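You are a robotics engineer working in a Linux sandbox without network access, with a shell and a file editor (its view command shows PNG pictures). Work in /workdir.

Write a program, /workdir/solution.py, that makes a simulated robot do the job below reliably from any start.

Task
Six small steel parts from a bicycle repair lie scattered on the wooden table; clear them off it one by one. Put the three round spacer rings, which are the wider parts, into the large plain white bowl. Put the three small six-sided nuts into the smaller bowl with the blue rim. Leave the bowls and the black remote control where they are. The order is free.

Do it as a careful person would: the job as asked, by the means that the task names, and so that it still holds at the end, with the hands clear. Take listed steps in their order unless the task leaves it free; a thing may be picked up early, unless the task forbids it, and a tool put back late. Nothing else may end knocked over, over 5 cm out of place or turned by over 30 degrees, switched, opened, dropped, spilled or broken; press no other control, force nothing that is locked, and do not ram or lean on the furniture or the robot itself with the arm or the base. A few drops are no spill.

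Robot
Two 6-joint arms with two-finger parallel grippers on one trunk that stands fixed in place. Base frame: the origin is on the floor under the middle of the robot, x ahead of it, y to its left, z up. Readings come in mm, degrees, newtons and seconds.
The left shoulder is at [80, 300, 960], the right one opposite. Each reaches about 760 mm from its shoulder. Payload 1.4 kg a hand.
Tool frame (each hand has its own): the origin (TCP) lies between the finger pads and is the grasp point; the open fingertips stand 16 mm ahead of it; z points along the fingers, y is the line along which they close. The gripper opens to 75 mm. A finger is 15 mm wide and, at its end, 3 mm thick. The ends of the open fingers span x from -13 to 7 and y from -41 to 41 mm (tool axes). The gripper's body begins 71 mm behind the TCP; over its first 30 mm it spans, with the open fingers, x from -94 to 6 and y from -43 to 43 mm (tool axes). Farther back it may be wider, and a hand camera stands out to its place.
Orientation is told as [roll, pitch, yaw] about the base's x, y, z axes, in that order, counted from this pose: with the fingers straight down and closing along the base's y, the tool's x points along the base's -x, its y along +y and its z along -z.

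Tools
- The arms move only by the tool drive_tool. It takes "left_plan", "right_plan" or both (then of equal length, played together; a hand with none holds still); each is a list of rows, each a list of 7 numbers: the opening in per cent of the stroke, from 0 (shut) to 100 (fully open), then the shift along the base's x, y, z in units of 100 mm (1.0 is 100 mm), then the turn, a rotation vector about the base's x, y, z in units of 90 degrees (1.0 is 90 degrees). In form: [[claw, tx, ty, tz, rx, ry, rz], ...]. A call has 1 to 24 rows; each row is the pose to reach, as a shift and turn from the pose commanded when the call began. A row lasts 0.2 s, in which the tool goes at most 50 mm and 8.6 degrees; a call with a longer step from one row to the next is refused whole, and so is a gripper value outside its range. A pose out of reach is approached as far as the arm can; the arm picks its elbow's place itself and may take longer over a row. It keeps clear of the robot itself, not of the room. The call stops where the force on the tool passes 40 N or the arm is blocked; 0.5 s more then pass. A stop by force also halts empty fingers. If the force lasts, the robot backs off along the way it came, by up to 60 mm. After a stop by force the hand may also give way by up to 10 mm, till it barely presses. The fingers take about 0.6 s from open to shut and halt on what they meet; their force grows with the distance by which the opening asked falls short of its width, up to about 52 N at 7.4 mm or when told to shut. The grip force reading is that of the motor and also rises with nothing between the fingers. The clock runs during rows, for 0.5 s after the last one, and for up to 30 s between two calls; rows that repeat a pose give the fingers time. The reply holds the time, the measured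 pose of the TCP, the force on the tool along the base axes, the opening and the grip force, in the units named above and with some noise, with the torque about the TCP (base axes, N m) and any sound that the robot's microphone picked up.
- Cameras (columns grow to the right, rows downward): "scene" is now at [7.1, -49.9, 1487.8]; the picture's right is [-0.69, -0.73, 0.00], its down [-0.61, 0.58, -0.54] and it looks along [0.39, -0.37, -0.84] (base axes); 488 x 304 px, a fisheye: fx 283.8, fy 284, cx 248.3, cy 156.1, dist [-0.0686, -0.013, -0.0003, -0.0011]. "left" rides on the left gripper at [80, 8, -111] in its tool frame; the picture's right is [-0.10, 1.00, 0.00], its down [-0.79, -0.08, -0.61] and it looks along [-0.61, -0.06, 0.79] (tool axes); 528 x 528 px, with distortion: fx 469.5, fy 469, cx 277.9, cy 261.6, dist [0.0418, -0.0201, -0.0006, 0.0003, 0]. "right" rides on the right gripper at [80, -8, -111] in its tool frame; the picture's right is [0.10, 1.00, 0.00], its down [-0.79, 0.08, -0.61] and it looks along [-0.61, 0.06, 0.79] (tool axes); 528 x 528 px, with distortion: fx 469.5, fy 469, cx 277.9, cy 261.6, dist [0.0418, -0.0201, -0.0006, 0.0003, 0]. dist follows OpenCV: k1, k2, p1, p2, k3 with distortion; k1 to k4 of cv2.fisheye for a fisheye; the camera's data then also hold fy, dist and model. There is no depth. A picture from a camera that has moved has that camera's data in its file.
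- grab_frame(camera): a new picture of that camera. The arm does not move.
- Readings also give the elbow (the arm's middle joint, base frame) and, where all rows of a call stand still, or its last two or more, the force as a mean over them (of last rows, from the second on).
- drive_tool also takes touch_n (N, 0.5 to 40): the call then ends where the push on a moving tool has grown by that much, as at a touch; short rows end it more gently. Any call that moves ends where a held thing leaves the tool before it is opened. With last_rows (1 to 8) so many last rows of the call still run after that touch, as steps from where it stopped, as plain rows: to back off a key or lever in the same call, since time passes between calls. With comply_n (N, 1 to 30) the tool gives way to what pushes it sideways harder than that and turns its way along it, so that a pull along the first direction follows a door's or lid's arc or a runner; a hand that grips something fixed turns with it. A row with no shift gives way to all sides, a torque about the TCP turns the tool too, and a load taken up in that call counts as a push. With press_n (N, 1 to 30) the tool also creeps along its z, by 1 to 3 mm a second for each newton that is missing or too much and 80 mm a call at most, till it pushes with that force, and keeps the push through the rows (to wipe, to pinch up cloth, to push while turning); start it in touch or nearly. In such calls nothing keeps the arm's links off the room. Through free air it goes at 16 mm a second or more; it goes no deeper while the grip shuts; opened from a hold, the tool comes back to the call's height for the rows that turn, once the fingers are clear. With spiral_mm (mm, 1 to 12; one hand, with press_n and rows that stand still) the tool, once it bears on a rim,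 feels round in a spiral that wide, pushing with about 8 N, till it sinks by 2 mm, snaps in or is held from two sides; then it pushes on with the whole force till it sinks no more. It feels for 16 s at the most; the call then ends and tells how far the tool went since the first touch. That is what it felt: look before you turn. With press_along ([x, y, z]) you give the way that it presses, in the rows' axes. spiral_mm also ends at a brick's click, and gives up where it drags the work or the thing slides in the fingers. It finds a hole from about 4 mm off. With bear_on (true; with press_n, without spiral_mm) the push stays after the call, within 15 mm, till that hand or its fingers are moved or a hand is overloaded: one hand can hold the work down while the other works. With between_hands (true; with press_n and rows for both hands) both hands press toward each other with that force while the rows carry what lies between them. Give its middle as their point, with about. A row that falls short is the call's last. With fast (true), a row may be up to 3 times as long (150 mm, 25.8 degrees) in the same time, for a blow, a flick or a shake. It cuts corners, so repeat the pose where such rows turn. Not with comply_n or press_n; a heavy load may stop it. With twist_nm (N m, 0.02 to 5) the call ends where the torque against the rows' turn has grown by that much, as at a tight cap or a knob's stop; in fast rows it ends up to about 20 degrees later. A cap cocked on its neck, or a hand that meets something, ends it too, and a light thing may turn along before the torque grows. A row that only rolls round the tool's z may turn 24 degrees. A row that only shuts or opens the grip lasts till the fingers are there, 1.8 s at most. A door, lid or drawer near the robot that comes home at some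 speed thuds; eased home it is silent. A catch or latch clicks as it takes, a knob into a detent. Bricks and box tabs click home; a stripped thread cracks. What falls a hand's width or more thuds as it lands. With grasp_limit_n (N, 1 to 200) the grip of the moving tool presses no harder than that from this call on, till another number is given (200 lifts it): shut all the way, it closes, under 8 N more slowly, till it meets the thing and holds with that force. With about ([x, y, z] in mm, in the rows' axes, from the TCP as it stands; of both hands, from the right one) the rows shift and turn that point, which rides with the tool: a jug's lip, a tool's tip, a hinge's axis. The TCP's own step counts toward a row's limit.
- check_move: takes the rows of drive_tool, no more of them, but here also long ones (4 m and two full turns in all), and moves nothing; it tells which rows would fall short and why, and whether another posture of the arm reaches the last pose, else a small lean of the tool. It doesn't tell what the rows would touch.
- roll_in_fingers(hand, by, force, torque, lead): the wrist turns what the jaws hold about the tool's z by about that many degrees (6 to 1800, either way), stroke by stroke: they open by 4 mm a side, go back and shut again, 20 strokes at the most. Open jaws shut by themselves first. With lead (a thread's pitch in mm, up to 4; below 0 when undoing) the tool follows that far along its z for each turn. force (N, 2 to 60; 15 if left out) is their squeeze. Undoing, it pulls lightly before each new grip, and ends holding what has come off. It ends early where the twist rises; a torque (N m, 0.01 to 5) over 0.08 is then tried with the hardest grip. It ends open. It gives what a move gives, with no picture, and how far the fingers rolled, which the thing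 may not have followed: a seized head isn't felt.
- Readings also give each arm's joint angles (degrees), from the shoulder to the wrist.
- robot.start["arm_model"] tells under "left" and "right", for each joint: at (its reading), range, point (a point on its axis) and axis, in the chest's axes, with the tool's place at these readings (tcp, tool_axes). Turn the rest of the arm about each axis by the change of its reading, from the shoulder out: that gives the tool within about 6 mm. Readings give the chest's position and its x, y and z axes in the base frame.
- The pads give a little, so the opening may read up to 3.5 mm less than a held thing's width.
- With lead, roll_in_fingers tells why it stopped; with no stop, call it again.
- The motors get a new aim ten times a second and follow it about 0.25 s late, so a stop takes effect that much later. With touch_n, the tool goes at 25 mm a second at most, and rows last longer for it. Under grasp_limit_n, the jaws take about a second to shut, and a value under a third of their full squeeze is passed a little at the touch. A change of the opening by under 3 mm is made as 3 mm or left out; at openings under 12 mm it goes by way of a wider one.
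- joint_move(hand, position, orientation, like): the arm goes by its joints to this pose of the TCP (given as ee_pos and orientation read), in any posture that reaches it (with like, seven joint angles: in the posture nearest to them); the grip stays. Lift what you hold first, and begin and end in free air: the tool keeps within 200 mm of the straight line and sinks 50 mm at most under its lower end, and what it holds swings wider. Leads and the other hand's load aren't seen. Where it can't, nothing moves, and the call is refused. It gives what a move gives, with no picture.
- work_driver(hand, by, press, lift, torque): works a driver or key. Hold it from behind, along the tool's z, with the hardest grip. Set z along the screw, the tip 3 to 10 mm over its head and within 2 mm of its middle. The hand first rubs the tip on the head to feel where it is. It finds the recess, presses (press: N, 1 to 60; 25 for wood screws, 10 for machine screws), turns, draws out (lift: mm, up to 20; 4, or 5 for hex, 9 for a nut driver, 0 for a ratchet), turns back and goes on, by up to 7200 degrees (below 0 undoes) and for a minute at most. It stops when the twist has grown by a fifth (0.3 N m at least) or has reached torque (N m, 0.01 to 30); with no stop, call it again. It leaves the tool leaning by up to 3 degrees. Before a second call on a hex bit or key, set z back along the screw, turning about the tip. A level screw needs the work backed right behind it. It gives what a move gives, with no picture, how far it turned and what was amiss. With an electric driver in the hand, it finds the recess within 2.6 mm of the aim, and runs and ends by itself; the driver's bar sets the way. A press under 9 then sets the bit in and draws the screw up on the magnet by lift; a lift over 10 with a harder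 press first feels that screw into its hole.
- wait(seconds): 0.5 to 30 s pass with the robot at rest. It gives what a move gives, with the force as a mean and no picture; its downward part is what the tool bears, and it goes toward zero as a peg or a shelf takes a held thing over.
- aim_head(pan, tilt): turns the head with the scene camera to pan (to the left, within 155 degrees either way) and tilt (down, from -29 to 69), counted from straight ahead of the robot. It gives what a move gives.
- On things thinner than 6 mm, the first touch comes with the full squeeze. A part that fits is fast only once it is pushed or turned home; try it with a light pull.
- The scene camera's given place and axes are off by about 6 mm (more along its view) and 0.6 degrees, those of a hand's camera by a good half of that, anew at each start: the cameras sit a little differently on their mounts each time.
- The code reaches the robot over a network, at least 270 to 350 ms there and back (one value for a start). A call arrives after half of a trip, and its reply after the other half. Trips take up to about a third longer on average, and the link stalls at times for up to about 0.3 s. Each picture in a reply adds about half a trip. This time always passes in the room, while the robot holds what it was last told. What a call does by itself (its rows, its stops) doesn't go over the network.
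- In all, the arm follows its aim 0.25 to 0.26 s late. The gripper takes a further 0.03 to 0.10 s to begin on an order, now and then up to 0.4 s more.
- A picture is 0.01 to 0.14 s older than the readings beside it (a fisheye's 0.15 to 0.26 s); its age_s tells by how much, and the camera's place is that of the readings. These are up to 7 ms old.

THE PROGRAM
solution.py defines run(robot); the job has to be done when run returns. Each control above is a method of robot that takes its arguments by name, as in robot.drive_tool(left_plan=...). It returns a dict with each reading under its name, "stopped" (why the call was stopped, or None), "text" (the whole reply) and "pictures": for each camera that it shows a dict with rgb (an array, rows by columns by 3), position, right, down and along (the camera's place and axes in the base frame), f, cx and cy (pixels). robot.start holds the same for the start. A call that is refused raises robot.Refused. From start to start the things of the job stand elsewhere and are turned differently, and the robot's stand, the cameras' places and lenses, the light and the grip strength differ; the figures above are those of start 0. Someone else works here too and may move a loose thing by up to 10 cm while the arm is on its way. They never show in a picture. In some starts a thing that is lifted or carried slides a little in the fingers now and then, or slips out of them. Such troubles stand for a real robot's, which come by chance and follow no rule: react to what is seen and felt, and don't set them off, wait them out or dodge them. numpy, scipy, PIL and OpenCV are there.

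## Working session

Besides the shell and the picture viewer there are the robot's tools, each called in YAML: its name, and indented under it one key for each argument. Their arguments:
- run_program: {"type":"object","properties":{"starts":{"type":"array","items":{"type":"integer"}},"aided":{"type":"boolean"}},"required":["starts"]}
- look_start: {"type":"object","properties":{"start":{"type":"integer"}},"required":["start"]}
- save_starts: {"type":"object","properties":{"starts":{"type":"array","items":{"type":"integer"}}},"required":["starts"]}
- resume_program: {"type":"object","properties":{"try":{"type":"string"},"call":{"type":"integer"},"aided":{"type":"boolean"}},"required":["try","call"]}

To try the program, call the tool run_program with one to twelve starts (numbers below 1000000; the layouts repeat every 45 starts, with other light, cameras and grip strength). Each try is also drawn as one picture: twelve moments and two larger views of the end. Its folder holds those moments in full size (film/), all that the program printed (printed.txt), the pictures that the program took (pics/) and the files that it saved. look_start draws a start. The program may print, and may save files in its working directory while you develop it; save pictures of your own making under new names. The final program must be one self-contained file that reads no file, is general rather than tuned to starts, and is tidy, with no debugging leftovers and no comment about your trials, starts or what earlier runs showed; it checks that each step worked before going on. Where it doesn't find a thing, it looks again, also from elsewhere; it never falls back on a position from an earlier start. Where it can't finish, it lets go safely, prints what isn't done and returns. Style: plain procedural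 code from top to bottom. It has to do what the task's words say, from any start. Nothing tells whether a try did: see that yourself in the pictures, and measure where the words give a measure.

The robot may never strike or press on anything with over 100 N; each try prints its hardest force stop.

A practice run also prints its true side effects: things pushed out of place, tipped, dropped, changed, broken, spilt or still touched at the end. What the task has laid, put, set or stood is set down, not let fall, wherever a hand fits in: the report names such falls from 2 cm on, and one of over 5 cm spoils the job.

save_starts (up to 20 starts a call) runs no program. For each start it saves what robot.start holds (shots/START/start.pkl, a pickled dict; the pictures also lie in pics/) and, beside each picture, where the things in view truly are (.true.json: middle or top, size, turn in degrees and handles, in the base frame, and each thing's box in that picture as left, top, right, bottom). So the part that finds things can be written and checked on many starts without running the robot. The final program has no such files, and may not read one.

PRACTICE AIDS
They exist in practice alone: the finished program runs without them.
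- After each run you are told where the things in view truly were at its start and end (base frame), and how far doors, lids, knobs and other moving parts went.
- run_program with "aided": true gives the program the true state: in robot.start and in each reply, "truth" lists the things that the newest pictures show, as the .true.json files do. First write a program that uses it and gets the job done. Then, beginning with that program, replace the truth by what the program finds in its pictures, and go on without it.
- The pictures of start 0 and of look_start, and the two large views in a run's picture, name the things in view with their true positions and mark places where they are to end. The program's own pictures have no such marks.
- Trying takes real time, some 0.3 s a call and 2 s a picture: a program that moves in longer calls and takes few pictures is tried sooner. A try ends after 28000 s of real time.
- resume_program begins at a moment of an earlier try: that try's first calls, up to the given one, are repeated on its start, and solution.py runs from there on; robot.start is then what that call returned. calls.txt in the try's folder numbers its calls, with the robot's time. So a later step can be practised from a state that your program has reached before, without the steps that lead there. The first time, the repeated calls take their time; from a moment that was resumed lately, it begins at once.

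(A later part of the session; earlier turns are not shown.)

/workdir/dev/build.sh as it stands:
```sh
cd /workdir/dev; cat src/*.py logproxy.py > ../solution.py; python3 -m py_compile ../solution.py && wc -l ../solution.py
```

```bash
cd /workdir; cat dev/src/10_head.py dev/src/20_geom.py dev/src/25_arm.py dev/src/30_cam.py dev/src/40_find.py
```

```text
"""Clears three spacer rings and three nuts off a table, each kind into its bowl.

The head camera finds the things roughly. The hand cameras find them exactly, and their
pictures also calibrate the arms, whose readings are some millimetres and degrees off.
Lengths are in mm and angles in degrees; places are in the base frame.
"""
from types import SimpleNamespace as Record

import cv2
import numpy as np
from scipy import ndimage
from scipy.optimize import least_squares, minimize
from scipy.spatial.transform import Rotation

# ---------------------------------------------------------------- the things of the job

TABLE = 760.0  # nominal height of the table top; the calibration takes up any difference
RADIUS = {"ring": 17.0, "nut": 10.2, "white bowl": 75.0, "blue bowl": 52.0}
EDGE_RADIUS = {"ring": 17.0, "nut": 9.5, "white bowl": 75.0, "blue bowl": 49.0}
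EDGE_STEP = {"ring": 0.05, "nut": 0.05, "white bowl": 0.025, "blue bowl": -0.05}
LEAST = {"ring": Record(score=0.7, share=0.7, new_score=0.82, new_share=0.9),
         "nut": Record(score=0.7, share=0.7, new_score=0.82, new_share=0.9),
         "white bowl": Record(score=0.5, share=0.4, new_score=0.55, new_share=0.7),
         "blue bowl": Record(score=0.75, share=0.4, new_score=0.9, new_share=0.7)}
SIGHT_RANGE = 520.0
HEIGHT = {"ring": 10.0, "nut": 8.0, "white bowl": 71.0, "blue bowl": 51.0}
BOWL_FOR = {"ring": "white bowl", "nut": "blue bowl"}
PARTS = ("ring", "nut")
BOWLS = ("blue bowl", "white bowl")
PARTS_OF_A_KIND = 3


# ---------------------------------------------------------------- geometry

def turn(vector):
    """Rotation matrices from rotation vectors."""
    vector = np.asarray(vector, float)
    flat = Rotation.from_rotvec(vector.reshape(-1, 3), degrees=True).as_matrix()
    return flat.reshape(vector.shape[:-1] + (3, 3))


def turn_vector(matrix):
    return Rotation.from_matrix(matrix).as_rotvec(degrees=True)


def apply(matrix, vector):
    return np.einsum("...ij,...j->...i", matrix, vector)


def length(vector):
    return np.linalg.norm(vector, axis=-1)


def bearing(vector):
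    return np.degrees(np.arctan2(vector[..., 1], vector[..., 0]))


def direction(angle):
    return np.stack([np.cos(np.radians(angle)), np.sin(np.radians(angle))], -1)


def at_height(xy, z):
    xy = np.asarray(xy, float)
    return np.concatenate([xy, np.broadcast_to(z, xy.shape[:-1])[..., None]], -1)


def combinations(*choices):
    return [grid.ravel().astype(float) for grid in np.meshgrid(*choices, indexing="ij")]


# ---------------------------------------------------------------- the model of an arm

JOINTS = [0, 1, 3, 4, 5, 6]  # the third of the seven listed joints does not move
FINGERS_DOWN = np.diag([-1.0, 1.0, -1.0])
PARKED = np.array([-28.0, -10.0, 104.0, 86.0, 90.0, 0.0])  # folded beside the trunk
READY = np.array([0.0, 35.0, 85.0, 45.0, 90.0, 0.0])
STROKE = 75.0

# How far an arm's readings may be off: the zeros of six joints, the sag of three,
# the camera's shift and turn on its mount, and the height over the table.
ERROR_SIZES = np.array([0.7, 1, 1, 2, 2, 2] + [0.6] * 3 + [3.5] * 3 + [0.4] * 3 + [2.0])
NO_ERRORS = np.zeros(len(ERROR_SIZES))


def tool_axes(heading, tilt):
    """The tool with level fingertips that lean forward by tilt, towards heading."""
    return turn(np.multiply.outer(heading, [0, 0, 1])) @ turn(np.multiply.outer(tilt, [0, -1, 0])) @ FINGERS_DOWN


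def read_pose(reply, side):
    axes = Rotation.from_euler("xyz", reply[side + "_orientation"], degrees=True).as_matrix() @ FINGERS_DOWN
    return np.array(reply[side + "_ee_pos"], float), axes


def make_arm(start, index, side):
    model = {key: np.array(value, float) for key, value in start["arm_model"][side].items()}
    chest, axis = np.array(start["chest position"]), model["axis"][JOINTS]
    limits = model["range"][JOINTS] + [2, -2]
    limits[2, 0] = 22  # a little short of a straight elbow
    place, axes = read_pose(start, side)
    camera = make_view(start["pictures"][side])
    return Record(
        index=index, side=side, zero=model["at"][JOINTS], axis=axis / length(axis)[:, None], limits=limits,
        point=model["point"][JOINTS] + chest, tcp=model["tcp"] + chest,
        axes=Rotation.from_matrix(model["tool_axes"].T).as_matrix(),
        camera_place=(camera.place - place) @ axes, camera_axes=axes.T @ camera.axes,
        joints=model["at"][JOINTS], command=model["at"][JOINTS], width=start[side + "_width"],
        opening=STROKE, errors=NO_ERRORS, views=0, linked=False)


def chain(arm, joints):
    """The tool's place and axes, then each joint's axis and a point on it."""
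    rotation = np.broadcast_to(np.eye(3), joints.shape[:-1] + (3, 3))
    shift, axes, points = 0.0, [], []
    for index, (axis, point) in enumerate(zip(arm.axis, arm.point)):
        axes.append(rotation @ axis)
        points.append(rotation @ point + shift)
        rotation = rotation @ turn(np.multiply.outer(joints[..., index] - arm.zero[index], axis))
        shift = points[-1] - rotation @ point
    return rotation @ arm.tcp + shift, rotation @ arm.axes, np.stack(axes, -2), np.stack(points, -2)


def true_chain(arm, joints, errors):
    """The same for an arm whose readings are off by these errors."""
    points = chain(arm, joints)[3]
    bent = joints + errors[..., :6]
    bent[..., 1:4] += errors[..., 6:9] * length((points[..., 5:, :] - points[..., 1:4, :])[..., :2]) / 500
    place, *rest = chain(arm, bent)
    return place + errors[..., 15:] * [0, 0, 1], *rest


def true_pose(arm, joints):
    return true_chain(arm, joints, arm.errors)[:2]


def camera_pose(arm, place, axes, errors):
    return (place + apply(axes, arm.camera_place + errors[..., 9:12]),
            axes @ turn(errors[..., 12:15]) @ arm.camera_axes)


def solve_joints(arm, place, axes, seed, errors, limits):
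    """Joint angles that bring the tool as near as it gets to poses, and by how much it misses."""
    joints = np.broadcast_to(seed, place.shape[:-1] + (6,))
    for _ in range(20):
        at, at_axes, axis, point = true_chain(arm, joints, errors)
        miss = np.concatenate([place - at, 3 * turn_vector(axes @ at_axes.swapaxes(-1, -2))], -1)
        slopes = np.concatenate([np.radians(np.cross(axis, at[..., None, :] - point)), 3 * axis], -1)
        pull = apply(slopes, miss)
        slopes[((joints <= limits[:, 0]) & (pull < 0)) | ((joints >= limits[:, 1]) & (pull > 0))] = 0
        normal = slopes @ slopes.swapaxes(-1, -2) + np.multiply.outer(0.005 + 0.04 * length(miss), np.eye(6))
        step = np.linalg.solve(normal, apply(slopes, miss)[..., None])[..., 0]
        joints = np.clip(joints + step / np.maximum(np.abs(step).max(-1, keepdims=True) / 25, 1), *limits.T)
    return joints, length(miss)


def joints_for(arm, place, axes, seed=None):
    """What the joints have to read for the tool to be truly at these poses, and the miss."""
    if seed is None:
        seed = READY + np.multiply.outer(bearing(place - arm.point[0]) * arm.axis[0, 2], np.eye(6)[0])
    return solve_joints(arm, place, axes, seed, arm.errors, arm.limits)


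def joints_read(arm, place, axes, seed):
    """The joint angles behind a pose that the robot has read; poses come with finer digits."""
    return solve_joints(arm, place, axes, seed, NO_ERRORS, arm.limits + [-10, 10])[0]


# ---------------------------------------------------------------- cameras

def make_view(picture):
    """A picture and its camera. Wood has warmth; steel and china have next to none."""
    rgb = cv2.GaussianBlur(np.asarray(picture["rgb"], np.float32), (0, 0), 0.6)
    value = rgb.max(2)
    warmth = np.log((0.6 * rgb[..., 0] + 0.4 * rgb[..., 1] + 12) / (rgb[..., 2] + 12))
    brightness = np.percentile(value, 90)
    patches = ndimage.label(value < 0.42 * brightness)[0]
    gripper = np.isin(patches, patches[-1]) & (patches > 0)
    return Record(
        value=value, free=~ndimage.binary_dilation(gripper, iterations=4),
        warmth=warmth, light=np.log(rgb.mean(2) + 25), brightness=brightness,
        wood_warmth=np.percentile(warmth[value > 0.5 * brightness], 80),
        place=np.array(picture["position"], float),
        axes=Rotation.from_matrix(np.array([picture["right"], picture["down"], picture["along"]]).T).as_matrix(),
        focal=np.array([picture["f"], picture.get("fy", picture["f"])], float),
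        centre=np.array([picture["cx"], picture["cy"]], float),
        dist=np.array(picture.get("dist", [0.0] * 5), float), fisheye=picture.get("model") == "fisheye")


def project(view, points):
    """Pixels at which points appear."""
    seen = (np.asarray(points, float) - view.place) @ view.axes
    flat = seen[..., :2] / np.maximum(seen[..., 2:], 1.0)
    square = flat[..., :1] ** 2 + flat[..., 1:] ** 2 + 1e-12
    if view.fisheye:
        angle = np.arctan(np.sqrt(square))
        stretch = angle * np.polyval([*view.dist[3::-1], 1], angle ** 2) / np.sqrt(square)
    else:
        stretch = np.polyval([view.dist[1], view.dist[0], 1], np.minimum(square, 1.2))
    return view.centre + view.focal * flat * stretch


def sample(image, pixels):
    """An image's values at rows and columns of pixels; NaN outside the picture."""
    pixels = np.clip(pixels, -50, 5000).astype(np.float32)
    return cv2.remap(np.asarray(image, np.float32), pixels, None, cv2.INTER_LINEAR,
                     borderMode=cv2.BORDER_CONSTANT, borderValue=(np.nan,) * 4)


def sight_lines(view, pixels):
    """Lines of sight through pixels, in the camera's axes."""
    flat = (np.asarray(pixels, float) - view.centre) / view.focal
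    for _ in range(8):
        flat = flat + (pixels - project(view, view.place + at_height(flat, 1.0) @ view.axes.T * 100)) / view.focal
    lines = at_height(flat, 1.0)
    return lines / length(lines)[..., None]


# ---------------------------------------------------------------- finding things in a picture

def outline(kind, yaw, count):
    """Points of the edge that shows best: a part's top face, a bowl's rim. Yaw is a flat's normal."""
    angle = (np.arange(count) + 0.5) * 360 / count
    radius = EDGE_RADIUS[kind] / (np.cos(np.radians(angle % 60 - 30)) if kind == "nut" else np.ones(count))
    return radius[:, None] * direction(angle + yaw - 30)


def edge_slopes(view, blur):
    """Slopes of warmth and light along columns and rows; NaN on the gripper."""
    slopes = [ndimage.gaussian_filter(image, blur, order) * np.hypot(blur, 1)
              for image in (view.warmth, view.light) for order in ((0, 1), (1, 0))]
    return np.where(view.free[..., None], np.stack(slopes, -1), np.nan).astype(np.float32)


def outline_match(view, slopes, kind, outlines, softness=1.0):
    """How well outlines follow edges with warmer ground outside, and the share of each in view."""
    pixels = project(view, at_height(outlines, TABLE + HEIGHT[kind]))
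    along = np.roll(pixels, -1, 1) - np.roll(pixels, 1, 1)
    along /= length(along)[..., None] + 1e-9
    outward = along[..., ::-1] * [-1, 1]
    found = sample(slopes, pixels) / softness
    warmer = (found[..., :2] * outward).sum(-1)
    across, lengthwise = (np.abs((found[..., 2:] * way).sum(-1)) for way in (outward, along))
    evidence = np.tanh(warmer / EDGE_STEP[kind]) + 0.5 * (np.tanh(across / 0.1) - np.tanh(lengthwise / 0.1))
    share = np.isfinite(evidence).mean(-1)
    return np.nan_to_num(evidence).mean(-1) / np.maximum(share, 0.45), share


def fit_outline(view, slopes, kind, near, size):
    """Fits place, size and yaw of one thing, starting near it."""
    def match(values, softness):
        points = values[:2] + values[2] * outline(kind, values[3], 120)
        return [value[0] for value in outline_match(view, slopes, kind, points[None], softness)]

    def misfit(values):
        return -match(values, 2.5)[0]

    yaws = range(0, 60, 10) if kind == "nut" else [0]
    start = min((np.r_[near, size * factor, yaw] for factor in (0.96, 1, 1.04) for yaw in yaws), key=misfit)
    simplex = start + np.vstack([np.zeros(4), np.diag([1.0, 1.0, 0.02, 6.0])])
    best = minimize(misfit, start, method="Nelder-Mead",
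                    options={"initial_simplex": simplex, "xatol": 0.1, "fatol": 1e-3, "maxfev": 250}).x
    score, share = match(best, 1.0)
    return Record(kind=kind, place=best[:2], size=best[2], yaw=best[3], score=score, share=share)


def rough_outlines(view, slopes, kind, slack):
    """Places and sizes, best first, at which a round outline fits. Slack is the doubt about size."""
    stride, beyond, spacing = (3, 0, 0.14) if kind in PARTS else (6, 90, 0.05)
    rows, columns = view.value.shape
    pixels = np.stack(np.meshgrid(np.arange(-beyond, columns + beyond, stride),
                                  np.arange(-beyond, rows + beyond, stride)), -1)
    lines = sight_lines(view, pixels) @ view.axes.T
    distance = (TABLE + HEIGHT[kind] - view.place[2]) / np.minimum(lines[..., 2], -1e-6)
    places = view.place[:2] + distance[..., None] * lines[..., :2]
    near = (distance > 0) & (distance < SIGHT_RANGE) & (lines[..., 2] < -0.28)
    if not near.any():
        return []
    sizes = np.exp(spacing * np.arange(-int(slack / spacing), int(slack / spacing) + 1))
    score = np.zeros(sizes.shape + near.shape)
    for layer, size in zip(score, sizes):
        layer[near] = outline_match(view, slopes, kind, places[near, None] + size * outline(kind, 0, 18))[0]
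    peaks = np.argwhere((score == ndimage.maximum_filter(score, (1, 7, 7))) & (score > 0.35))
    peaks = peaks[np.argsort(-score[tuple(peaks.T)])]
    return [(places[row, column], sizes[layer]) for layer, row, column in peaks]


def colours_fit(view, kind, place, size):
    """A bowl is bright and pale inside; a part has wood around it."""
    spread = RADIUS[kind] + 7 if kind in PARTS else 0.7 * RADIUS[kind]
    pixels = project(view, at_height(place + size * spread * direction(np.arange(0, 360, 10)), TABLE + HEIGHT[kind]))
    free, value, warmth = (sample(image, pixels[None])[0] for image in (view.free, view.value, view.warmth))
    coloured = warmth > 0 if kind in PARTS else warmth < max(0.8 * view.wood_warmth, 0.1)
    good = (free > 0.5) & (value > 0.4 * view.brightness) & coloured
    return good.sum() > 0.6 * max((free > 0.5).sum(), 25 if kind in PARTS else 10)


def hides(view, thing, kind, place, rim=0.0):
    """Whether a thing lies in the way from the camera to the top of another of this kind."""
    top = at_height(place, TABLE + HEIGHT[kind])
    heights = TABLE + HEIGHT[thing.kind] * np.array([0.5, 0.75, 1.0])
    passed = view.place + np.outer((heights - view.place[2]) / (top[2] - view.place[2]), top - view.place)
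    return (length(passed[:, :2] - thing.place) < (RADIUS[thing.kind] + rim) * np.array([0.9, 0.97, 1])).any()


def find_things(view, kinds, slack, bowls):
    """Fits of all things of these kinds that a hand camera shows, apart from the known bowls' contents."""
    coarse, fine = edge_slopes(view, 1.8 if kinds is PARTS else 3.0), edge_slopes(view, 1.0)
    found = []
    for kind in kinds:
        others = [bowl for bowl in bowls if bowl.kind != kind]
        fits = []
        for place, size in rough_outlines(view, coarse, kind, slack):
            hidden = any(hides(view, thing, kind, place) for thing in others + found)
            if len(fits) < (8 if kind in PARTS else 3) and not hidden and colours_fit(view, kind, place, size):
                fits.append(fit_outline(view, fine, kind, place, size))
        for fit in sorted(fits, key=lambda fit: -fit.score):
            least = LEAST[kind]
            sound = fit.score > least.score and fit.share > least.share and abs(np.log(fit.size)) < slack + 0.07
            fit.certain = fit.score > least.new_score and fit.share > least.new_share
            second_bowl = kind in BOWLS and any(other.kind == kind for other in found)
            if sound and not second_bowl and not any(hides(view, other, kind, fit.place) for other in found):
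                found.append(fit)
    return found


def find_fingertip(view, guess):
    """The pixel of a dark fingertip that points up in the picture, against a bright ground."""
    column, row = np.round(guess).astype(int)
    box = view.value[max(row - 35, 0):row + 55, max(column - 40, 0):column + 40]
    if box.shape != (90, 80):
        return None
    dark, bright = np.percentile(box[60:], 10), np.median(box[:20])
    patches = ndimage.label(box < (dark + bright) / 2)[0]
    lowest = patches[-1][patches[-1] > 0]
    if bright < dark + 70 or not len(lowest):
        return None
    finger = patches == np.bincount(lowest).argmax()
    top = np.argmax(finger.sum(1) >= 3)
    if not 3 <= top <= 65 or finger[top + 2].sum() > 16 or finger[top + 14].sum() > 30:
        return None
    return np.array([column - 40 + np.nonzero(finger[top + 1:top + 5])[1].mean(), row - 35 + top - 0.5])
```

```bash
cd /workdir; cat dev/src/42_head.py dev/src/45_calib.py dev/src/50_move.py
```

```text
# ---------------------------------------------------------------- the map of the table

CELL = 2.0
CELLS = np.stack(np.meshgrid(np.arange(100, 1100, CELL), np.arange(-800, 800, CELL), indexing="ij"), -1)


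def disc(radius):
    size = 2 * round(radius / CELL) + 1
    return cv2.getStructuringElement(cv2.MORPH_ELLIPSE, (size, size))


def map_value(chart, places):
    index = np.rint((places[..., :2] - CELLS[0, 0]) / CELL).astype(int)
    return chart[np.clip(index[..., 0], 0, chart.shape[0] - 1), np.clip(index[..., 1], 0, chart.shape[1] - 1)]


def is_table(world, places):
    return map_value(world.table, places) & ~map_value(world.remote, places)


def largest_patch(mask):
    patches = ndimage.label(mask)[0]
    return ((patches == np.bincount(patches[patches > 0], minlength=1).argmax()) & mask).astype(np.uint8)


def read_overview(world, view):
    """Maps the table and the remote control; returns the spots at which other things lie."""
    pixels = project(view, at_height(CELLS, TABLE + 5))
    value, warmth, light = (np.nan_to_num(sample(image, pixels)) for image in (view.value, view.warmth, view.light))
    bright = np.percentile(value, 85)
    wood = cv2.morphologyEx(largest_patch((value > 0.68 * bright) & (warmth > 0.03)), cv2.MORPH_CLOSE, disc(36))
    table = ndimage.binary_fill_holes(wood).astype(np.uint8)
    table = cv2.morphologyEx(table, cv2.MORPH_OPEN, np.ones((201, 201), np.uint8), borderValue=0)
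    inner = cv2.erode(table, disc(10), borderValue=0) > 0
    black = cv2.morphologyEx((inner & (value < 0.5 * bright)).astype(np.uint8), cv2.MORPH_CLOSE, disc(20))
    remote = largest_patch(black > 0)
    world.table = cv2.dilate(table, disc(16)) > 0
    world.remote = cv2.dilate(remote * (remote.sum() * CELL ** 2 > 4000), disc(16)) > 0
    ground = inner & ~world.remote
    oddness = sum(weight * (cv2.morphologyEx(image * ground, cv2.MORPH_CLOSE, disc(24)) - image) * ground
                  for image, weight in ((light, 1.0), (warmth, 0.5)))
    oddness = cv2.GaussianBlur(oddness, (0, 0), 8 / CELL)
    peaks = (oddness == cv2.dilate(oddness, disc(30))) & (oddness > 0.125)
    return CELLS[peaks]


# ---------------------------------------------------------------- calibration
# Every sighting of a thing or a fingertip gives three linear equations in the errors of
# the arm that saw it and in the thing's place. All of them are solved together.

FIRST_VIEWS = 3  # views of parts that an arm needs before its places are trusted


def make_sighting(arm, view, line, distance, depth_doubt, point, in_tool):
    """Equations which say that a point, of the room or the tool, lies on a line of sight."""
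    trials = arm.errors + np.vstack([NO_ERRORS, np.diag(0.1 * ERROR_SIZES)])
    place, axes = true_chain(arm, view.joints, trials)[:2]
    camera, camera_axes = camera_pose(arm, place, axes, trials)
    depth = np.outer(line, line)
    weight = (np.eye(3) - depth) / (0.35 + 0.0015 * distance) + depth / (depth_doubt * distance)
    target = place + axes @ point if in_tool else point
    miss = (apply(camera_axes.swapaxes(1, 2), target - camera) - distance * line) @ weight
    by_errors = (miss[1:] - miss[0]).T / (0.1 * ERROR_SIZES)
    by_place = (0 if in_tool else 1) * weight @ camera_axes[0].T[:, :2]
    return Record(arm=arm, thing=None, by_errors=by_errors, by_place=by_place, trust=1.0,
                  value=by_errors @ arm.errors + by_place @ point[:2] - miss[0])


def equations(world, sighting, thing):
    """A sighting's three rows in the whole system."""
    count = len(ERROR_SIZES)
    rows = np.zeros((3, 2 * count + 2 * len(world.things)))
    rows[:, sighting.arm.index * count:][:, :count] = sighting.by_errors
    if thing is not None:
        rows[:, 2 * count + 2 * thing.index:][:, :2] = sighting.by_place
    return rows


def calibrate(world):
    """Least squares over all sightings, with less trust in those that disagree."""
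    rows = np.array([equations(world, sighting, sighting.thing) for sighting in world.sightings])
    values = np.array([sighting.value for sighting in world.sightings])
    trust = np.array([sighting.trust for sighting in world.sightings])
    prior = np.diag(np.r_[ERROR_SIZES ** -2, ERROR_SIZES ** -2, np.full(2 * len(world.things), 1e-9)])
    for _ in range(5):
        weighted = (rows * trust[:, None, None]).reshape(-1, len(prior))
        world.doubt = np.linalg.inv(prior + weighted.T @ rows.reshape(-1, len(prior)))
        world.unknowns = world.doubt @ weighted.T @ values.ravel()
        trust = 1 / (1 + (length(rows @ world.unknowns - values) / 3) ** 2)
    errors, places = np.split(world.unknowns, [2 * len(ERROR_SIZES)])
    for arm, value in zip(world.arms, errors.reshape(2, -1)):
        arm.errors = value
    for thing, value in zip(world.things, places.reshape(-1, 2)):
        thing.place = value
    for sighting, value in zip(world.sightings, trust):
        sighting.trust = value


def surprise(world, sighting, thing):
    """By how many standard deviations a sighting misses a known thing."""
    rows = equations(world, sighting, thing)
    miss = rows @ world.unknowns - sighting.value
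    return np.sqrt(miss @ np.linalg.solve(np.eye(3) + rows @ world.doubt @ rows.T, miss))


def place_camera(arm, view):
    view.place, view.axes = camera_pose(arm, *true_pose(arm, view.joints), arm.errors)


def note_fingertips(world, arm, view):
    place, axes = true_pose(arm, view.joints)
    for side in (-1, 1) if arm.width > 14 else ():
        tip = np.array([6.6, side * (arm.width / 2 + 1.5), 13.7])
        pixel = find_fingertip(view, project(view, place + axes @ tip))
        if pixel is not None:
            distance = length(tip - arm.camera_place)
            world.sightings.append(make_sighting(arm, view, sight_lines(view, pixel), distance, 1.0, tip, True))
            calibrate(world)


def note_things(world, arm, view, fits):
    """Enters what a picture shows: as a known thing where one fits, else as a new one."""
    waiting = []
    for fit in fits:
        top = at_height(fit.place, TABLE + HEIGHT[fit.kind])
        seen = (top - view.place) @ view.axes / fit.size
        depth_doubt = (0.05 if fit.kind in PARTS else 0.012) / fit.share ** 2
        waiting.append((fit, make_sighting(arm, view, seen / length(seen), length(seen), depth_doubt, top, False)))
    while waiting:
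        pairs = [(surprise(world, sighting, thing), index, thing)
                 for index, (fit, sighting) in enumerate(waiting) for thing in on_table(world, fit.kind)
                 if thing.seen_in is not view and (arm.linked or thing.kind in BOWLS or arm.side in thing.seen_by)]
        size, index, thing = min(pairs, key=lambda pair: pair[0], default=(np.inf, 0, None))
        fit, sighting = waiting.pop(index if size < 6 else 0)
        if size >= 6:
            if not fit.certain:
                continue
            for old in on_table(world, fit.kind):
                old.present = fit.kind in PARTS and (old.seen_in is view or length(old.place - fit.place) > 18)
            thing = Record(kind=fit.kind, index=len(world.things), present=True, seen_by=set(), tries=0)
            world.things.append(thing)
        sighting.thing, thing.yaw, thing.seen_in = thing, fit.yaw, view
        thing.seen_by.add(arm.side)
        for each in world.arms:
            each.linked |= len(thing.seen_by) == 2
        world.sightings.append(sighting)
        calibrate(world)


def on_table(world, *kinds):
    return [thing for thing in world.things if thing.present and thing.kind in kinds]


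def plainly_in_view(world, view, thing):
    """Whether a picture would surely show a thing if it still lay at its place."""
    edge = at_height(thing.place + (RADIUS[thing.kind] + 5) * direction(np.arange(0, 360, 15)),
                     TABLE + HEIGHT[thing.kind])
    way = edge.mean(0) - view.place
    covered = any(hides(view, bowl, thing.kind, thing.place, RADIUS[thing.kind] + 5)
                  for bowl in on_table(world, *BOWLS) if HEIGHT[bowl.kind] > HEIGHT[thing.kind])
    share = (sample(view.free, project(view, edge)[None]) > 0.5).mean()
    return share > (0.95 if thing.kind in PARTS else 0.8) and not covered and length(way) < min(0.85 * SIGHT_RANGE, -2.2 * way[2])


def look(world, arm):
    """Takes a picture with a hand camera and brings the calibration and the things up to date."""
    view = make_view(world.robot.grab_frame(camera=arm.side)["pictures"][arm.side])
    axes = view.axes @ arm.camera_axes.T
    view.joints = joints_read(arm, view.place - axes @ arm.camera_place, axes, arm.joints)
    place_camera(arm, view)
    note_fingertips(world, arm, view)
    calibrated = arm.views >= FIRST_VIEWS
    for kinds in (BOWLS, PARTS) if calibrated else (PARTS,):
        place_camera(arm, view)
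        fits = find_things(view, kinds, 0.06 if calibrated else 0.16, on_table(world, *BOWLS))
        note_things(world, arm, view, [fit for fit in fits if is_table(world, fit.place)])
    place_camera(arm, view)
    for thing in on_table(world, *BOWLS, *PARTS):
        if calibrated and thing.seen_in is not view and plainly_in_view(world, view, thing):
            thing.present = False
    arm.views += any(thing.seen_in is view for thing in world.things)
    return view


# ---------------------------------------------------------------- moving

TRAVEL_HEIGHT = TABLE + 150  # a move by the joints may sink 50 mm and still clears the bowls


def take_readings(arm, reply):
    seed = np.array(reply[arm.side + "_joint angles"])[JOINTS]
    arm.joints = joints_read(arm, *read_pose(reply, arm.side), seed)
    arm.width = reply[arm.side + "_width"]


def drive(world, arm, path):
    """Commands a path of joint angles, row by row. False if the robot stopped it."""
    for first in range(0, len(path), 24):
        joints = np.array(path[first:first + 24])
        start, start_axes = chain(arm, arm.command)[:2]
        places, axes = chain(arm, joints)[:2]
        rows = np.column_stack([np.full(len(joints), 100 * arm.opening / STROKE),
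                                (places - start) / 100, turn_vector(axes @ start_axes.T) / 90])
        reply = world.robot.drive_tool(**{arm.side + "_plan": rows.tolist()})
        take_readings(arm, reply)
        if reply["stopped"]:
            arm.command = arm.joints
            return False
        arm.command = joints[-1]
    return True


def set_opening(world, arm, opening):
    arm.opening = opening
    return drive(world, arm, [arm.command])


def glide(world, arm, poses, step=30.0):
    """Takes the tool along straight lines through true poses."""
    start, start_axes = true_pose(arm, arm.command)
    path = [arm.command]
    for place, axes in poses:
        swing = turn_vector(axes @ start_axes.T)
        count = int(max(length(place - start) / step, length(swing) / 6)) + 1
        share = np.arange(1, count + 1)[:, None] / count
        line = start + share * (place - start), turn(share * swing) @ start_axes
        path.extend(joints_for(arm, *line, path[-1])[0])
        start, start_axes = true_pose(arm, path[-1])
    return drive(world, arm, path[1:])


def settle(world, arm, place, axes, tolerance):
    """Takes up the joints' friction, which leaves each short of its aim. Returns what is still missing."""
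    goal = joints_for(arm, place, axes, arm.joints)[0]
    for _ in range(3):
        if length(place - true_pose(arm, arm.joints)[0]) < tolerance:
            break
        missing, lag = goal - arm.joints, np.minimum(np.abs(arm.command - arm.joints), 1.6)
        onward = (arm.command - arm.joints) * missing > 0
        command = goal + np.sign(missing) * lag * np.where(onward, 1.0, 0.7)
        command = np.where(np.abs(missing) > 0.05, command, arm.command)
        if not drive(world, arm, [(arm.command + command) / 2, command]):
            break
    return place - true_pose(arm, arm.joints)[0]


def rise(world, arm, height):
    place, axes = true_pose(arm, arm.command)
    if place[2] < height - 5 or arm.width < arm.opening - 5:
        glide(world, arm, [(at_height(place[:2], max(height, place[2])), axes)])


def swing_to(world, arm, joints):
    """Goes up, then by the joints to a posture high over the table."""
    for other in world.arms:
        if other is not arm and not np.array_equal(joints, PARKED):
            park(world, other)
    rise(world, arm, TRAVEL_HEIGHT)
    place, axes = chain(arm, joints)[:2]
    orientation = Rotation.from_matrix(axes @ FINGERS_DOWN).as_euler("xyz", degrees=True)
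    reply = world.robot.joint_move(hand=arm.side, position=place.tolist(), orientation=orientation.tolist(),
                                   like=np.insert(joints, 2, 0).tolist())
    take_readings(arm, reply)
    arm.command = arm.joints if reply["stopped"] else joints
    return not reply["stopped"]


def park(world, arm):
    return np.array_equal(arm.command, PARKED) or swing_to(world, arm, PARKED)
```

```bash
cd /workdir; cat dev/src/60_plan.py dev/src/70_job.py
```

```text
# ---------------------------------------------------------------- planning

# Height over the table against distance from the middle, as seen from above.
PROFILE = {"ring": ([0, 17.5], [10, 10]), "nut": ([0, 11.5], [8, 8]),
           "white bowl": ([33, 50, 61, 68, 71, 76], [8, 16, 30, 48, 71, 71]),
           "blue bowl": ([23, 36, 43, 47, 48, 53], [7, 13, 23, 36, 51, 51])}
REMOTE_HEIGHT = 28.0
WIDTH = {"ring": 34.0, "nut": 22.0}
PAD = np.array([1.0, 0.0, 11.0])  # where the fingers meet a part, in the tool's axes
TIP = np.array([6.6, 0.0, 16.0])  # the fingertips' lowest edge
LET_GO = 8.0  # how far the fingers open to release a part


def hand_points(arm, opening):
    """Points on the underside of fingers, gripper body, camera and wrist, in the tool's axes."""
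    points = []
    for back in range(0, 70, 4):
        web = np.interp(back, [0, 16, 26, 36, 46, 54], [-4, -16, -27, -42, -64, -92])
        outer = opening / 2 + 3 + 0.3 * back
        points += [(x, side * outer, TIP[2] - back)
                   for x in np.linspace(web, TIP[0], 3 + int(-web / 8)) for side in (-1, 1)]
    across = np.linspace(-1, 1, 11) * max(43, opening / 2 + 26)
    points += [(x, y, -54) for x in np.linspace(-94, 6, 11) for y in across]
    points += [(6, y, z) for z in (-64, -74, -84) for y in across]
    points += [(x, arm.camera_place[1] + y, z) for x in np.linspace(6, 97, 11) for y in (-15, 0, 15)
               for z in (-102, -131)]
    points += [(0, y, z) for y in (-35, 0, 35) for z in range(-140, -220, -12)]
    return np.array(points)


def part_points(kind, grasp_axes):
    """Points on a held part, in the tool's axes, with its middle first."""
    edge = RADIUS[kind] * direction(np.arange(0, 360, 30))
    level = np.vstack([[0, 0, HEIGHT[kind] / 2], at_height(edge, 0.0), at_height(edge, HEIGHT[kind])])
    return (level - grip_place(np.zeros(2), grasp_axes) + [0, 0, TABLE]) @ grasp_axes


def grip_place(spot, axes):
    """The tool's place with the pads at a spot and the fingertips on the table."""
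    return at_height(spot - (axes @ PAD)[..., :2], TABLE - (axes @ TIP)[..., 2])


def relief(world, without=None):
    """Height of the things over the table, for each cell of the map."""
    heights = np.where(world.remote, REMOTE_HEIGHT, 0.0)
    for thing in on_table(world, *BOWLS, *PARTS):
        radii, tops = PROFILE[thing.kind]
        filling = max([HEIGHT[kind] for kind in world.delivered if BOWL_FOR[kind] == thing.kind], default=0)
        if thing is not without:
            tops = np.maximum(tops, tops[0] + filling)
            heights = np.maximum(heights, np.interp(length(CELLS - thing.place), radii, tops, right=0))
    return heights.astype(np.float32)


def lowest_height(heights, margin, xy, axes, points):
    """How low the tool may come straight down, keeping a margin from the things."""
    widened = cv2.dilate(heights, disc(margin))
    widened += 0.5 * margin * (widened > 0)
    turned = points @ axes.swapaxes(-1, -2)
    return TABLE + (map_value(widened, turned[..., :2] + xy[..., None, :]) - turned[..., 2]).max(-1)


def outward_cost(joints):
    """The room beside the table is unknown, so the arms avoid swinging out there."""
    return np.maximum(PARKED[0] - joints[:, 0], 0)


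def plan_view(arm, spot, aside=0.0, lean=0.0, distance=300.0):
    """A posture from which the hand camera sees a spot, in the part of the picture that the fingers leave free."""
    swing, tilt, farther = combinations(range(-45, 46, 15), range(-10, 51, 5), (0, 40, 80, 130))
    axes = tool_axes(bearing(spot - arm.point[0, :2]) + swing, tilt)
    line = axes @ arm.camera_axes @ [0, -0.26, 0.966]
    place = at_height(spot, TABLE) - (distance + farther)[:, None] * line - axes @ arm.camera_place
    joints, miss = joints_for(arm, place, axes)
    cost = np.abs(tilt - lean) + np.abs(swing - aside) / 2 + farther / 5 + outward_cost(joints)
    cost[(miss > 1) | (place[:, 2] < TRAVEL_HEIGHT) | (length(place[:, :2] - arm.point[0, :2]) < 170)] = np.inf
    best = cost.argmin()
    return Record(cost=cost[best], arm=arm, joints=joints[best], place=place[best], axes=axes[best])


def plan_grasp(world, arm, part):
    """The best way to take a part: within reach, clear of its neighbours, a nut by its flats."""
    swing, tilt = combinations(range(-90, 91, 5), range(0, 56, 5))
    heading = bearing(part.place - arm.point[0, :2]) + swing
    axes = tool_axes(heading, tilt)
    place = grip_place(part.place, axes)
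    joints, miss = joints_for(arm, place, axes)
    cost = np.abs(tilt - 12) / 2 + np.abs(swing) / 8 + outward_cost(joints) + np.where(miss > 0.3, np.inf, 0)
    cost += np.maximum(32 - joints[:, 2], 0) / 2
    if part.kind == "nut":
        cost += np.abs((heading - part.yaw) % 60 - 30) / 4
    heights, best = relief(world, without=part), Record(cost=np.inf)
    for margin, spare, penalty in ((10, 24, 0), (6, 18, 12), (4, 12, 30), (2, 8, 60)):
        opening = WIDTH[part.kind] + spare
        free = lowest_height(heights, margin, place[:, :2], axes, hand_points(arm, opening)) < place[:, 2] + 0.5
        total = np.where(free, cost + penalty, np.inf)
        if total.min() < best.cost:
            best = Record(cost=total.min(), axes=axes[total.argmin()], opening=opening)
    return best


def plan_release(world, arm, kind, grasp_axes, middle, spread, wish=0.0):
    """The pose within reach that brings a held part lowest, within some spread around a place."""
    ticks = np.linspace(-spread, spread, 7)
    swing, tilt, *shift = combinations(range(-45, 46, 15), range(0, 76, 4), ticks, ticks)
    shift = np.stack(shift, -1)
    swing, tilt, shift = (values[length(shift) < 1.06 * spread] for values in (swing, tilt, shift))
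    axes = tool_axes(bearing(middle - arm.point[0, :2]) + swing, tilt)
    held = part_points(kind, grasp_axes)
    xy = middle + shift - (axes @ held[0])[:, :2]
    points = np.vstack([held, hand_points(arm, WIDTH[kind] + LET_GO)])
    place = at_height(xy, lowest_height(relief(world), 6, xy, axes, points))
    over_table = place[:, 2] + (axes @ held[0])[:, 2] - TABLE
    joints, miss = joints_for(arm, place, axes)
    cost = over_table + np.abs(tilt - 12) / 20 + np.abs(swing) / 30 + length(shift - wish) / 4
    cost += outward_cost(joints) / 5
    cost[(miss > 0.3) | (over_table > 56)] = np.inf
    best = cost.argmin()
    return Record(cost=cost[best], place=place[best], axes=axes[best], tilt=tilt[best], over_table=over_table[best])


def plan_drop_off(world, arm, kind, grasp_axes):
    """The release of a part in its bowl; each part of a kind gets its own third of the floor."""
    bowl = bowl_for(world, kind)
    beside = RADIUS[kind] * direction(120.0 * world.delivered.count(kind))
    return plan_release(world, arm, kind, grasp_axes, bowl.place, RADIUS[bowl.kind] - RADIUS[kind] - 14, beside)


def plan_set_aside(world, arm, kind, grasp_axes):
    """The release of a part on a free piece of table that both arms reach."""
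    free = cv2.erode((world.table & (relief(world) == 0)).astype(np.uint8), disc(70), borderValue=0) > 0
    farther = np.maximum(*(length(CELLS - each.point[0, :2]) for each in world.arms))
    spot = CELLS.reshape(-1, 2)[np.where(free, farther, np.inf).argmin()]
    return plan_release(world, arm, kind, grasp_axes, spot, 3.0)


def plan_route(world, arm, kind, start, end):
    """Corners of a way between two places that does not lead over the wrong bowl."""
    way = end - start
    aside = direction(bearing(way) + 90)
    for bowl in on_table(world, *BOWLS):
        share = (bowl.place - start) @ way / (way @ way + 1e-9)
        berth = RADIUS[bowl.kind] + 50
        if bowl.kind != BOWL_FOR[kind] and 0 < share < 1 and abs((bowl.place - start) @ aside) < berth - 10:
            corners = [bowl.place + berth * aside, bowl.place - berth * aside]
            in_reach = [corner for corner in corners if length(corner - arm.point[0, :2]) < length(end - arm.point[0, :2]) + 30]
            return [start, *sorted(in_reach, key=lambda corner: length(corner - start) + length(end - corner))[:1], end]
    return [start, end]


def bowl_for(world, kind):
    """The bowl for a kind of part, where it was last seen."""
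    return next((thing for thing in world.things[::-1] if thing.kind == BOWL_FOR[kind]), None)


# ---------------------------------------------------------------- looking around

def look_at(world, arms, spot, **wishes):
    """Looks at a spot with whichever of these arms sees it best."""
    plan = min((plan_view(arm, spot, **wishes) for arm in arms), key=lambda plan: plan.cost)
    return np.isfinite(plan.cost) and swing_to(world, plan.arm, plan.joints) and look(world, plan.arm)


def overview(world):
    """Spots at which the head camera sees something, with the arms out of its way."""
    for arm in world.arms:
        park(world, arm)
    return read_overview(world, make_view(world.robot.grab_frame(camera="scene")["pictures"]["scene"]))


def first_views(world, arm, spots):
    """Looks at the nearest parts from several sides, so that the calibration can begin."""
    wishes = [dict(aside=-30, distance=340), dict(aside=30), dict(lean=25)]
    for spot in sorted(spots, key=lambda spot: length(spot - arm.point[0, :2])):
        before = -1
        while before < arm.views < FIRST_VIEWS:
            before = arm.views
            look_at(world, [arm], spot, **wishes[arm.views])


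def inspect(world, spots):
    """Looks closely at each spot that no known thing accounts for."""
    for spot in spots:
        if not any(length(spot - thing.place) < RADIUS[thing.kind] + 25 for thing in on_table(world, *BOWLS, *PARTS)):
            look_at(world, world.arms, spot)


def sweep(world):
    """Searches the table within reach with the hand cameras, beginning behind the bowls."""
    spots = [bowl.place + (RADIUS[bowl.kind] + 40) * direction(bearing(bowl.place) + swing)
             for bowl in on_table(world, *BOWLS) for swing in (-50, 50)]
    spots += [spot for spot in CELLS[30::60, 40::80].swapaxes(0, 1).reshape(-1, 2) if is_table(world, spot)
              and min(length(spot - arm.point[0, :2]) for arm in world.arms) < 720]
    for spot in spots:
        if all_found(world):
            break
        look_at(world, world.arms, spot, distance=360)


def all_found(world):
    return all(on_table(world, BOWL_FOR[kind]) and
               len(on_table(world, kind)) + world.delivered.count(kind) >= PARTS_OF_A_KIND for kind in PARTS)


# ---------------------------------------------------------------- moving one part

def holds(arm, kind):
    return arm.opening == 0 and WIDTH[kind] - 9 < arm.width < WIDTH[kind] + 2


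def pick(world, arm, part):
    """Comes down on a part in stages, looking at each. Returns the grasp if the part is held."""
    grasp = plan_grasp(world, arm, part)
    if not np.isfinite(grasp.cost):
        return None
    arm.opening = grasp.opening
    for heights, step in (((100, 55), 30), ((14,), 15)):
        poses = [(grip_place(part.place, grasp.axes) + [0, 0, height], grasp.axes) for height in heights]
        arrived = glide(world, arm, poses, step)
        look(world, arm)
        if not (arrived and part.present):
            return None
    target = grip_place(part.place, grasp.axes)
    glide(world, arm, [(target, grasp.axes)], 8)
    settle(world, arm, target - [0, 0, 1], grasp.axes, 1.8)
    look(world, arm)
    missing = grip_place(part.place, grasp.axes) - true_pose(arm, arm.joints)[0]
    note("pick", arm.side, part.kind, part.place, "missing", missing, "present", part.present, grasp.cost, grasp.opening, R2(grasp.axes))
    if not part.present or length(missing[:2]) > 5 or missing[2] < -4.5:
        return None
    set_opening(world, arm, 0.0)
    note("width", arm.width)
    return grasp if holds(arm, part.kind) else None


def carry(world, arm, kind, grasp, goal):
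    """Takes a held part to a pose, or as low over it as is safe. False if it is lost on the way."""
    start, start_axes = true_pose(arm, arm.command)
    corners = np.array(plan_route(world, arm, kind, start[:2], goal.place[:2]))
    marks = np.r_[0, np.cumsum(length(np.diff(corners, axis=0)) + 1e-6)]
    swing = turn_vector(goal.axes @ start_axes.T)
    share = np.linspace(0, 1, int(max(marks[-1] / 24, length(swing) / 5.5)) + 2)
    xy = np.column_stack([np.interp(share * marks[-1], marks, values) for values in corners.T])
    axes = turn(np.outer(share, swing)) @ start_axes
    points = np.vstack([part_points(kind, grasp.axes), hand_points(arm, WIDTH[kind])])
    heights = np.full(len(share), lowest_height(relief(world), 24, xy, axes, points).max() + 16)
    heights = np.maximum(heights, start[2] + share * (goal.place[2] - start[2]))
    return glide(world, arm, zip(at_height(xy, heights), axes)) and holds(arm, kind)


def approach_bowl(world, arm, kind, grasp):
    """Carries a part to above its bowl and makes sure that the bowl is still there. Returns the release."""
    for attempt in range(3):
        bowl, views = bowl_for(world, kind), []
        release = plan_drop_off(world, arm, kind, grasp.axes)
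        if attempt or release.tilt > 35:  # from over the release, the camera may not see enough of the rim
            viewpoint = plan_view(arm, bowl.place, distance=300 + 40 * attempt)
            if not (np.isfinite(viewpoint.cost) and carry(world, arm, kind, grasp, viewpoint)):
                return None
            views.append(look(world, arm))
            bowl, release = bowl_for(world, kind), plan_drop_off(world, arm, kind, grasp.axes)
        if not (np.isfinite(release.cost) and carry(world, arm, kind, grasp, release)):
            return None
        views.append(look(world, arm))
        if bowl.present and any(bowl.seen_in is view for view in views):
            release = plan_drop_off(world, arm, kind, grasp.axes)
            return release if np.isfinite(release.cost) else None
    return None


def set_down(world, arm, kind, release):
    """Lowers a held part to its release and lets go. True if it was held until there."""
    above = at_height(release.place[:2], true_pose(arm, arm.command)[0][2]), release.axes
    glide(world, arm, [above, (release.place, release.axes)], 12)
    if not holds(arm, kind):
        return False
    missing = settle(world, arm, release.place, release.axes, 3.0)
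    note("release", release.over_table, R2(release.axes), "missing", missing, "width", arm.width)
    set_opening(world, arm, max(arm.width, WIDTH[kind] - 4) + LET_GO)
    glide(world, arm, [above], 15)
    return True


def choose_arm(world, part):
    """The arm that best takes a part and, if one can, also reaches its bowl."""
    options = []
    for arm in world.arms:
        grasp = plan_grasp(world, arm, part)
        if np.isfinite(grasp.cost):
            options.append((grasp.cost + 2 * min(plan_drop_off(world, arm, part.kind, grasp.axes).cost, 500), arm.index))
    note("options", part.kind, part.index, part.place, np.array(options).ravel())
    return world.arms[min(options)[1]] if options else None


def deliver(world, part):
    """One try at bringing a part into its bowl, or to where the other arm can take it on."""
    kind, arm = part.kind, choose_arm(world, part)
    part.tries += 1
    if arm is None:
        return
    if arm.side not in bowl_for(world, kind).seen_by:
        look_at(world, [arm], bowl_for(world, kind).place, distance=340)
    grasp = look_at(world, [arm], part.place) and part.present and pick(world, arm, part)
    if grasp:
        part.present = False
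        release = approach_bowl(world, arm, kind, grasp)
        if release and set_down(world, arm, kind, release):
            world.delivered.append(kind)
        elif holds(arm, kind):
            release = plan_set_aside(world, arm, kind, grasp.axes)
            if carry(world, arm, kind, grasp, release):
                set_down(world, arm, kind, release)
        else:
            note("LOST", kind, true_pose(arm, arm.joints)[0])
    elif arm.opening == 0:
        set_opening(world, arm, WIDTH[kind] + 8)
    rise(world, arm, TABLE + 100)
    arm.opening = STROKE


# ---------------------------------------------------------------- the job

def next_part(world):
    parts = [part for part in on_table(world, *PARTS) if part.tries < 3 and on_table(world, BOWL_FOR[part.kind])]
    return min(parts, key=lambda part: (part.tries, part.kind, part.place[0]), default=None)


def run(robot):
    world = Record(robot=robot, things=[], sightings=[], delivered=[],
                   arms=[make_arm(robot.start, index, side) for index, side in enumerate(("right", "left"))])
    robot.aim_head(pan=0, tilt=55)
    spots = overview(world)
    for arm in world.arms:
        first_views(world, arm, spots)
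    for _ in range(24):
        inspect(world, spots)
        if next_part(world) is None and not all_found(world):
            sweep(world)
        if next_part(world) is None:
            break
        for _ in range(10):
            if next_part(world) is not None:
                deliver(world, next_part(world))
        spots = overview(world)
    for arm in world.arms:
        park(world, arm)
    print("delivered", world.delivered, [(t.kind, t.place) for t in on_table(world, *PARTS)])
```

```bash
cd /workdir; sh dev/build.sh; cat dev/lib.py
```

```text
1003 ../solution.py
import glob,pickle,json,sys,os,time
exec(compile(''.join(open(f).read() for f in sorted(glob.glob('/workdir/dev/src/*.py'))),'/tmp/all.py','exec'))
open('/tmp/all.py','w').write(''.join(open(f).read() for f in sorted(glob.glob('/workdir/dev/src/*.py'))))
np.set_printoptions(precision=1,suppress=True,linewidth=200)
NAME={'stem spacer':'ring','axle nut':'nut','cereal bowl':'white bowl','prep bowl':'blue bowl','television remote':'remote'}
def logs(pat):
    for d in sorted(glob.glob('/workdir/runs/'+pat)):
        if os.path.exists(d+'/log.pkl'):
            st,L=pickle.load(open(d+'/log.pkl','rb')); yield d.split('/')[-1],st,L
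def frames(L,cam=None):
    for i,e in enumerate(L):
        if e['name']=='grab_frame' and 'r' in e:
            for c,p in e['r']['pictures'].items():
                if cam is None or (cam=='hand' and c!='scene') or c==cam: yield i,c,p,e
def sheet(imgs,cols,path,scale=1):
    h=max(i.shape[0] for i in imgs); w=max(i.shape[1] for i in imgs)
    rows=(len(imgs)+cols-1)//cols; S=np.zeros((rows*h,cols*w,3),np.uint8)
    for k,i in enumerate(imgs): S[k//cols*h:k//cols*h+i.shape[0],k%cols*w:k%cols*w+i.shape[1]]=i
    if scale!=1: S=cv2.resize(S,None,fx=scale,fy=scale,interpolation=cv2.INTER_AREA)
    cv2.imwrite('/workdir/view/'+path,S[...,::-1])
def label(img,t):
    img=np.ascontiguousarray(img).copy(); cv2.putText(img,str(t),(4,16),0,.55,(255,0,255),2); return img
COL={'ring':(0,200,0),'nut':(255,0,0),'white bowl':(0,200,255),'blue bowl':(255,0,255)}
def draw(img,v,f,text=True,k=1):
    px=project(v,at_height(f.place+f.size*outline(f.kind,f.yaw,36),TABLE+HEIGHT[f.kind]))*k+(k-1)/2
    cv2.polylines(img,[np.round(np.clip(px,-2000,2000)*16).astype(np.int32)],True,COL[f.kind],1,cv2.LINE_AA,4)
    if text:
        c=np.clip(px.mean(0),10,500*k)+[12,{'ring':-8,'nut':14}.get(f.kind,0)]
        cv2.putText(img,'%.2f/%.2f'%(f.score,f.size),tuple(c.astype(int)),0,.5,COL[f.kind],2)
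```

run_program:
  starts: [36,25]
  aided: true

```text
start 36: the program ran to its end; ended at 266 s after 156 calls; force stops 0; side effects: none; picture: runs/010_start36/film.png
truly, at the start (base frame, mm): stem spacer middle [304.0, 287.0, 765.0], turned 175.0 degrees; cereal bowl middle [548.0, 59.0, 796.0], turned -67.0 degrees; stem spacer middle [355.0, 159.0, 765.0], turned 64.0 degrees; stem spacer middle [351.0, -41.0, 765.0], turned 76.0 degrees; axle nut middle [434.0, -304.0, 764.0], turned 88.0 degrees; prep bowl middle [464.0, -190.0, 786.0], turned -22.0 degrees; axle nut middle [267.0, -218.0, 764.0], turned -96.0 degrees; axle nut middle [315.0, -328.0, 764.0], turned 128.0 degrees
truly, at the end (base frame, mm): stem spacer middle [531.0, 79.0, 772.0], turned 169.0 degrees; cereal bowl middle [518.0, 79.0, 796.0], turned -55.0 degrees; stem spacer middle [501.0, 94.0, 772.0], turned 48.0 degrees; stem spacer middle [506.0, 62.0, 777.0], turned 110.0 degrees; axle nut middle [457.0, -202.0, 776.0], turned 108.0 degrees; prep bowl middle [464.0, -190.0, 786.0], turned -22.0 degrees
truly, parts that move: remote channel button slides from 0 (shut) to 4 (open) mm: -0 at the start, -0 to -0 on the way, -0 at the end; remote power button slides from 0 (shut) to 4 (open) mm: -0 at the start, -0 to -0 on the way, -0 at the end
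delivered ['nut', 'nut', 'nut', 'ring', 'ring', 'ring'] []

start 25: the program ran to its end; ended at 7236 s after 4030 calls; force stops 0; side effects: axle nut was let fall 3 cm into its place; axle nut was let fall 3 cm into its place; axle nut was let fall 3 cm into its place; picture: runs/010_start25/film.png
truly, at the start (base frame, mm): stem spacer middle [678.0, 195.0, 765.0], turned -106.0 degrees; cereal bowl middle [765.0, 69.0, 796.0], turned -8.0 degrees; stem spacer middle [629.0, 119.0, 765.0], turned -62.0 degrees; stem spacer middle [590.0, -22.0, 765.0], turned 13.0 degrees; axle nut middle [763.0, -321.0, 764.0], turned 146.0 degrees; axle nut middle [635.0, -244.0, 764.0], turned 63.0 degrees
truly, at the end (base frame, mm): stem spacer middle [590.0, 133.0, 765.0], turned -138.0 degrees; cereal bowl middle [765.0, 69.0, 796.0], turned -8.0 degrees; stem spacer middle [588.0, -37.0, 765.0], turned -32.0 degrees; stem spacer middle [616.0, 51.0, 765.0], turned 37.0 degrees; prep bowl middle [815.0, -202.0, 786.0], turned -54.0 degrees
truly, parts that move: remote power button slides from 0 (shut) to 4 (open) mm: -0 at the start, -0 to -0 on the way, -0 at the end; remote channel button slides from 0 (shut) to 4 (open) mm: -0 at the start, -0 to -0 on the way, -0 at the end
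delivered ['nut', 'nut', 'nut'] [('ring', array([591.1, -46.1])), ('ring', array([620.9,  42.5]))]
```

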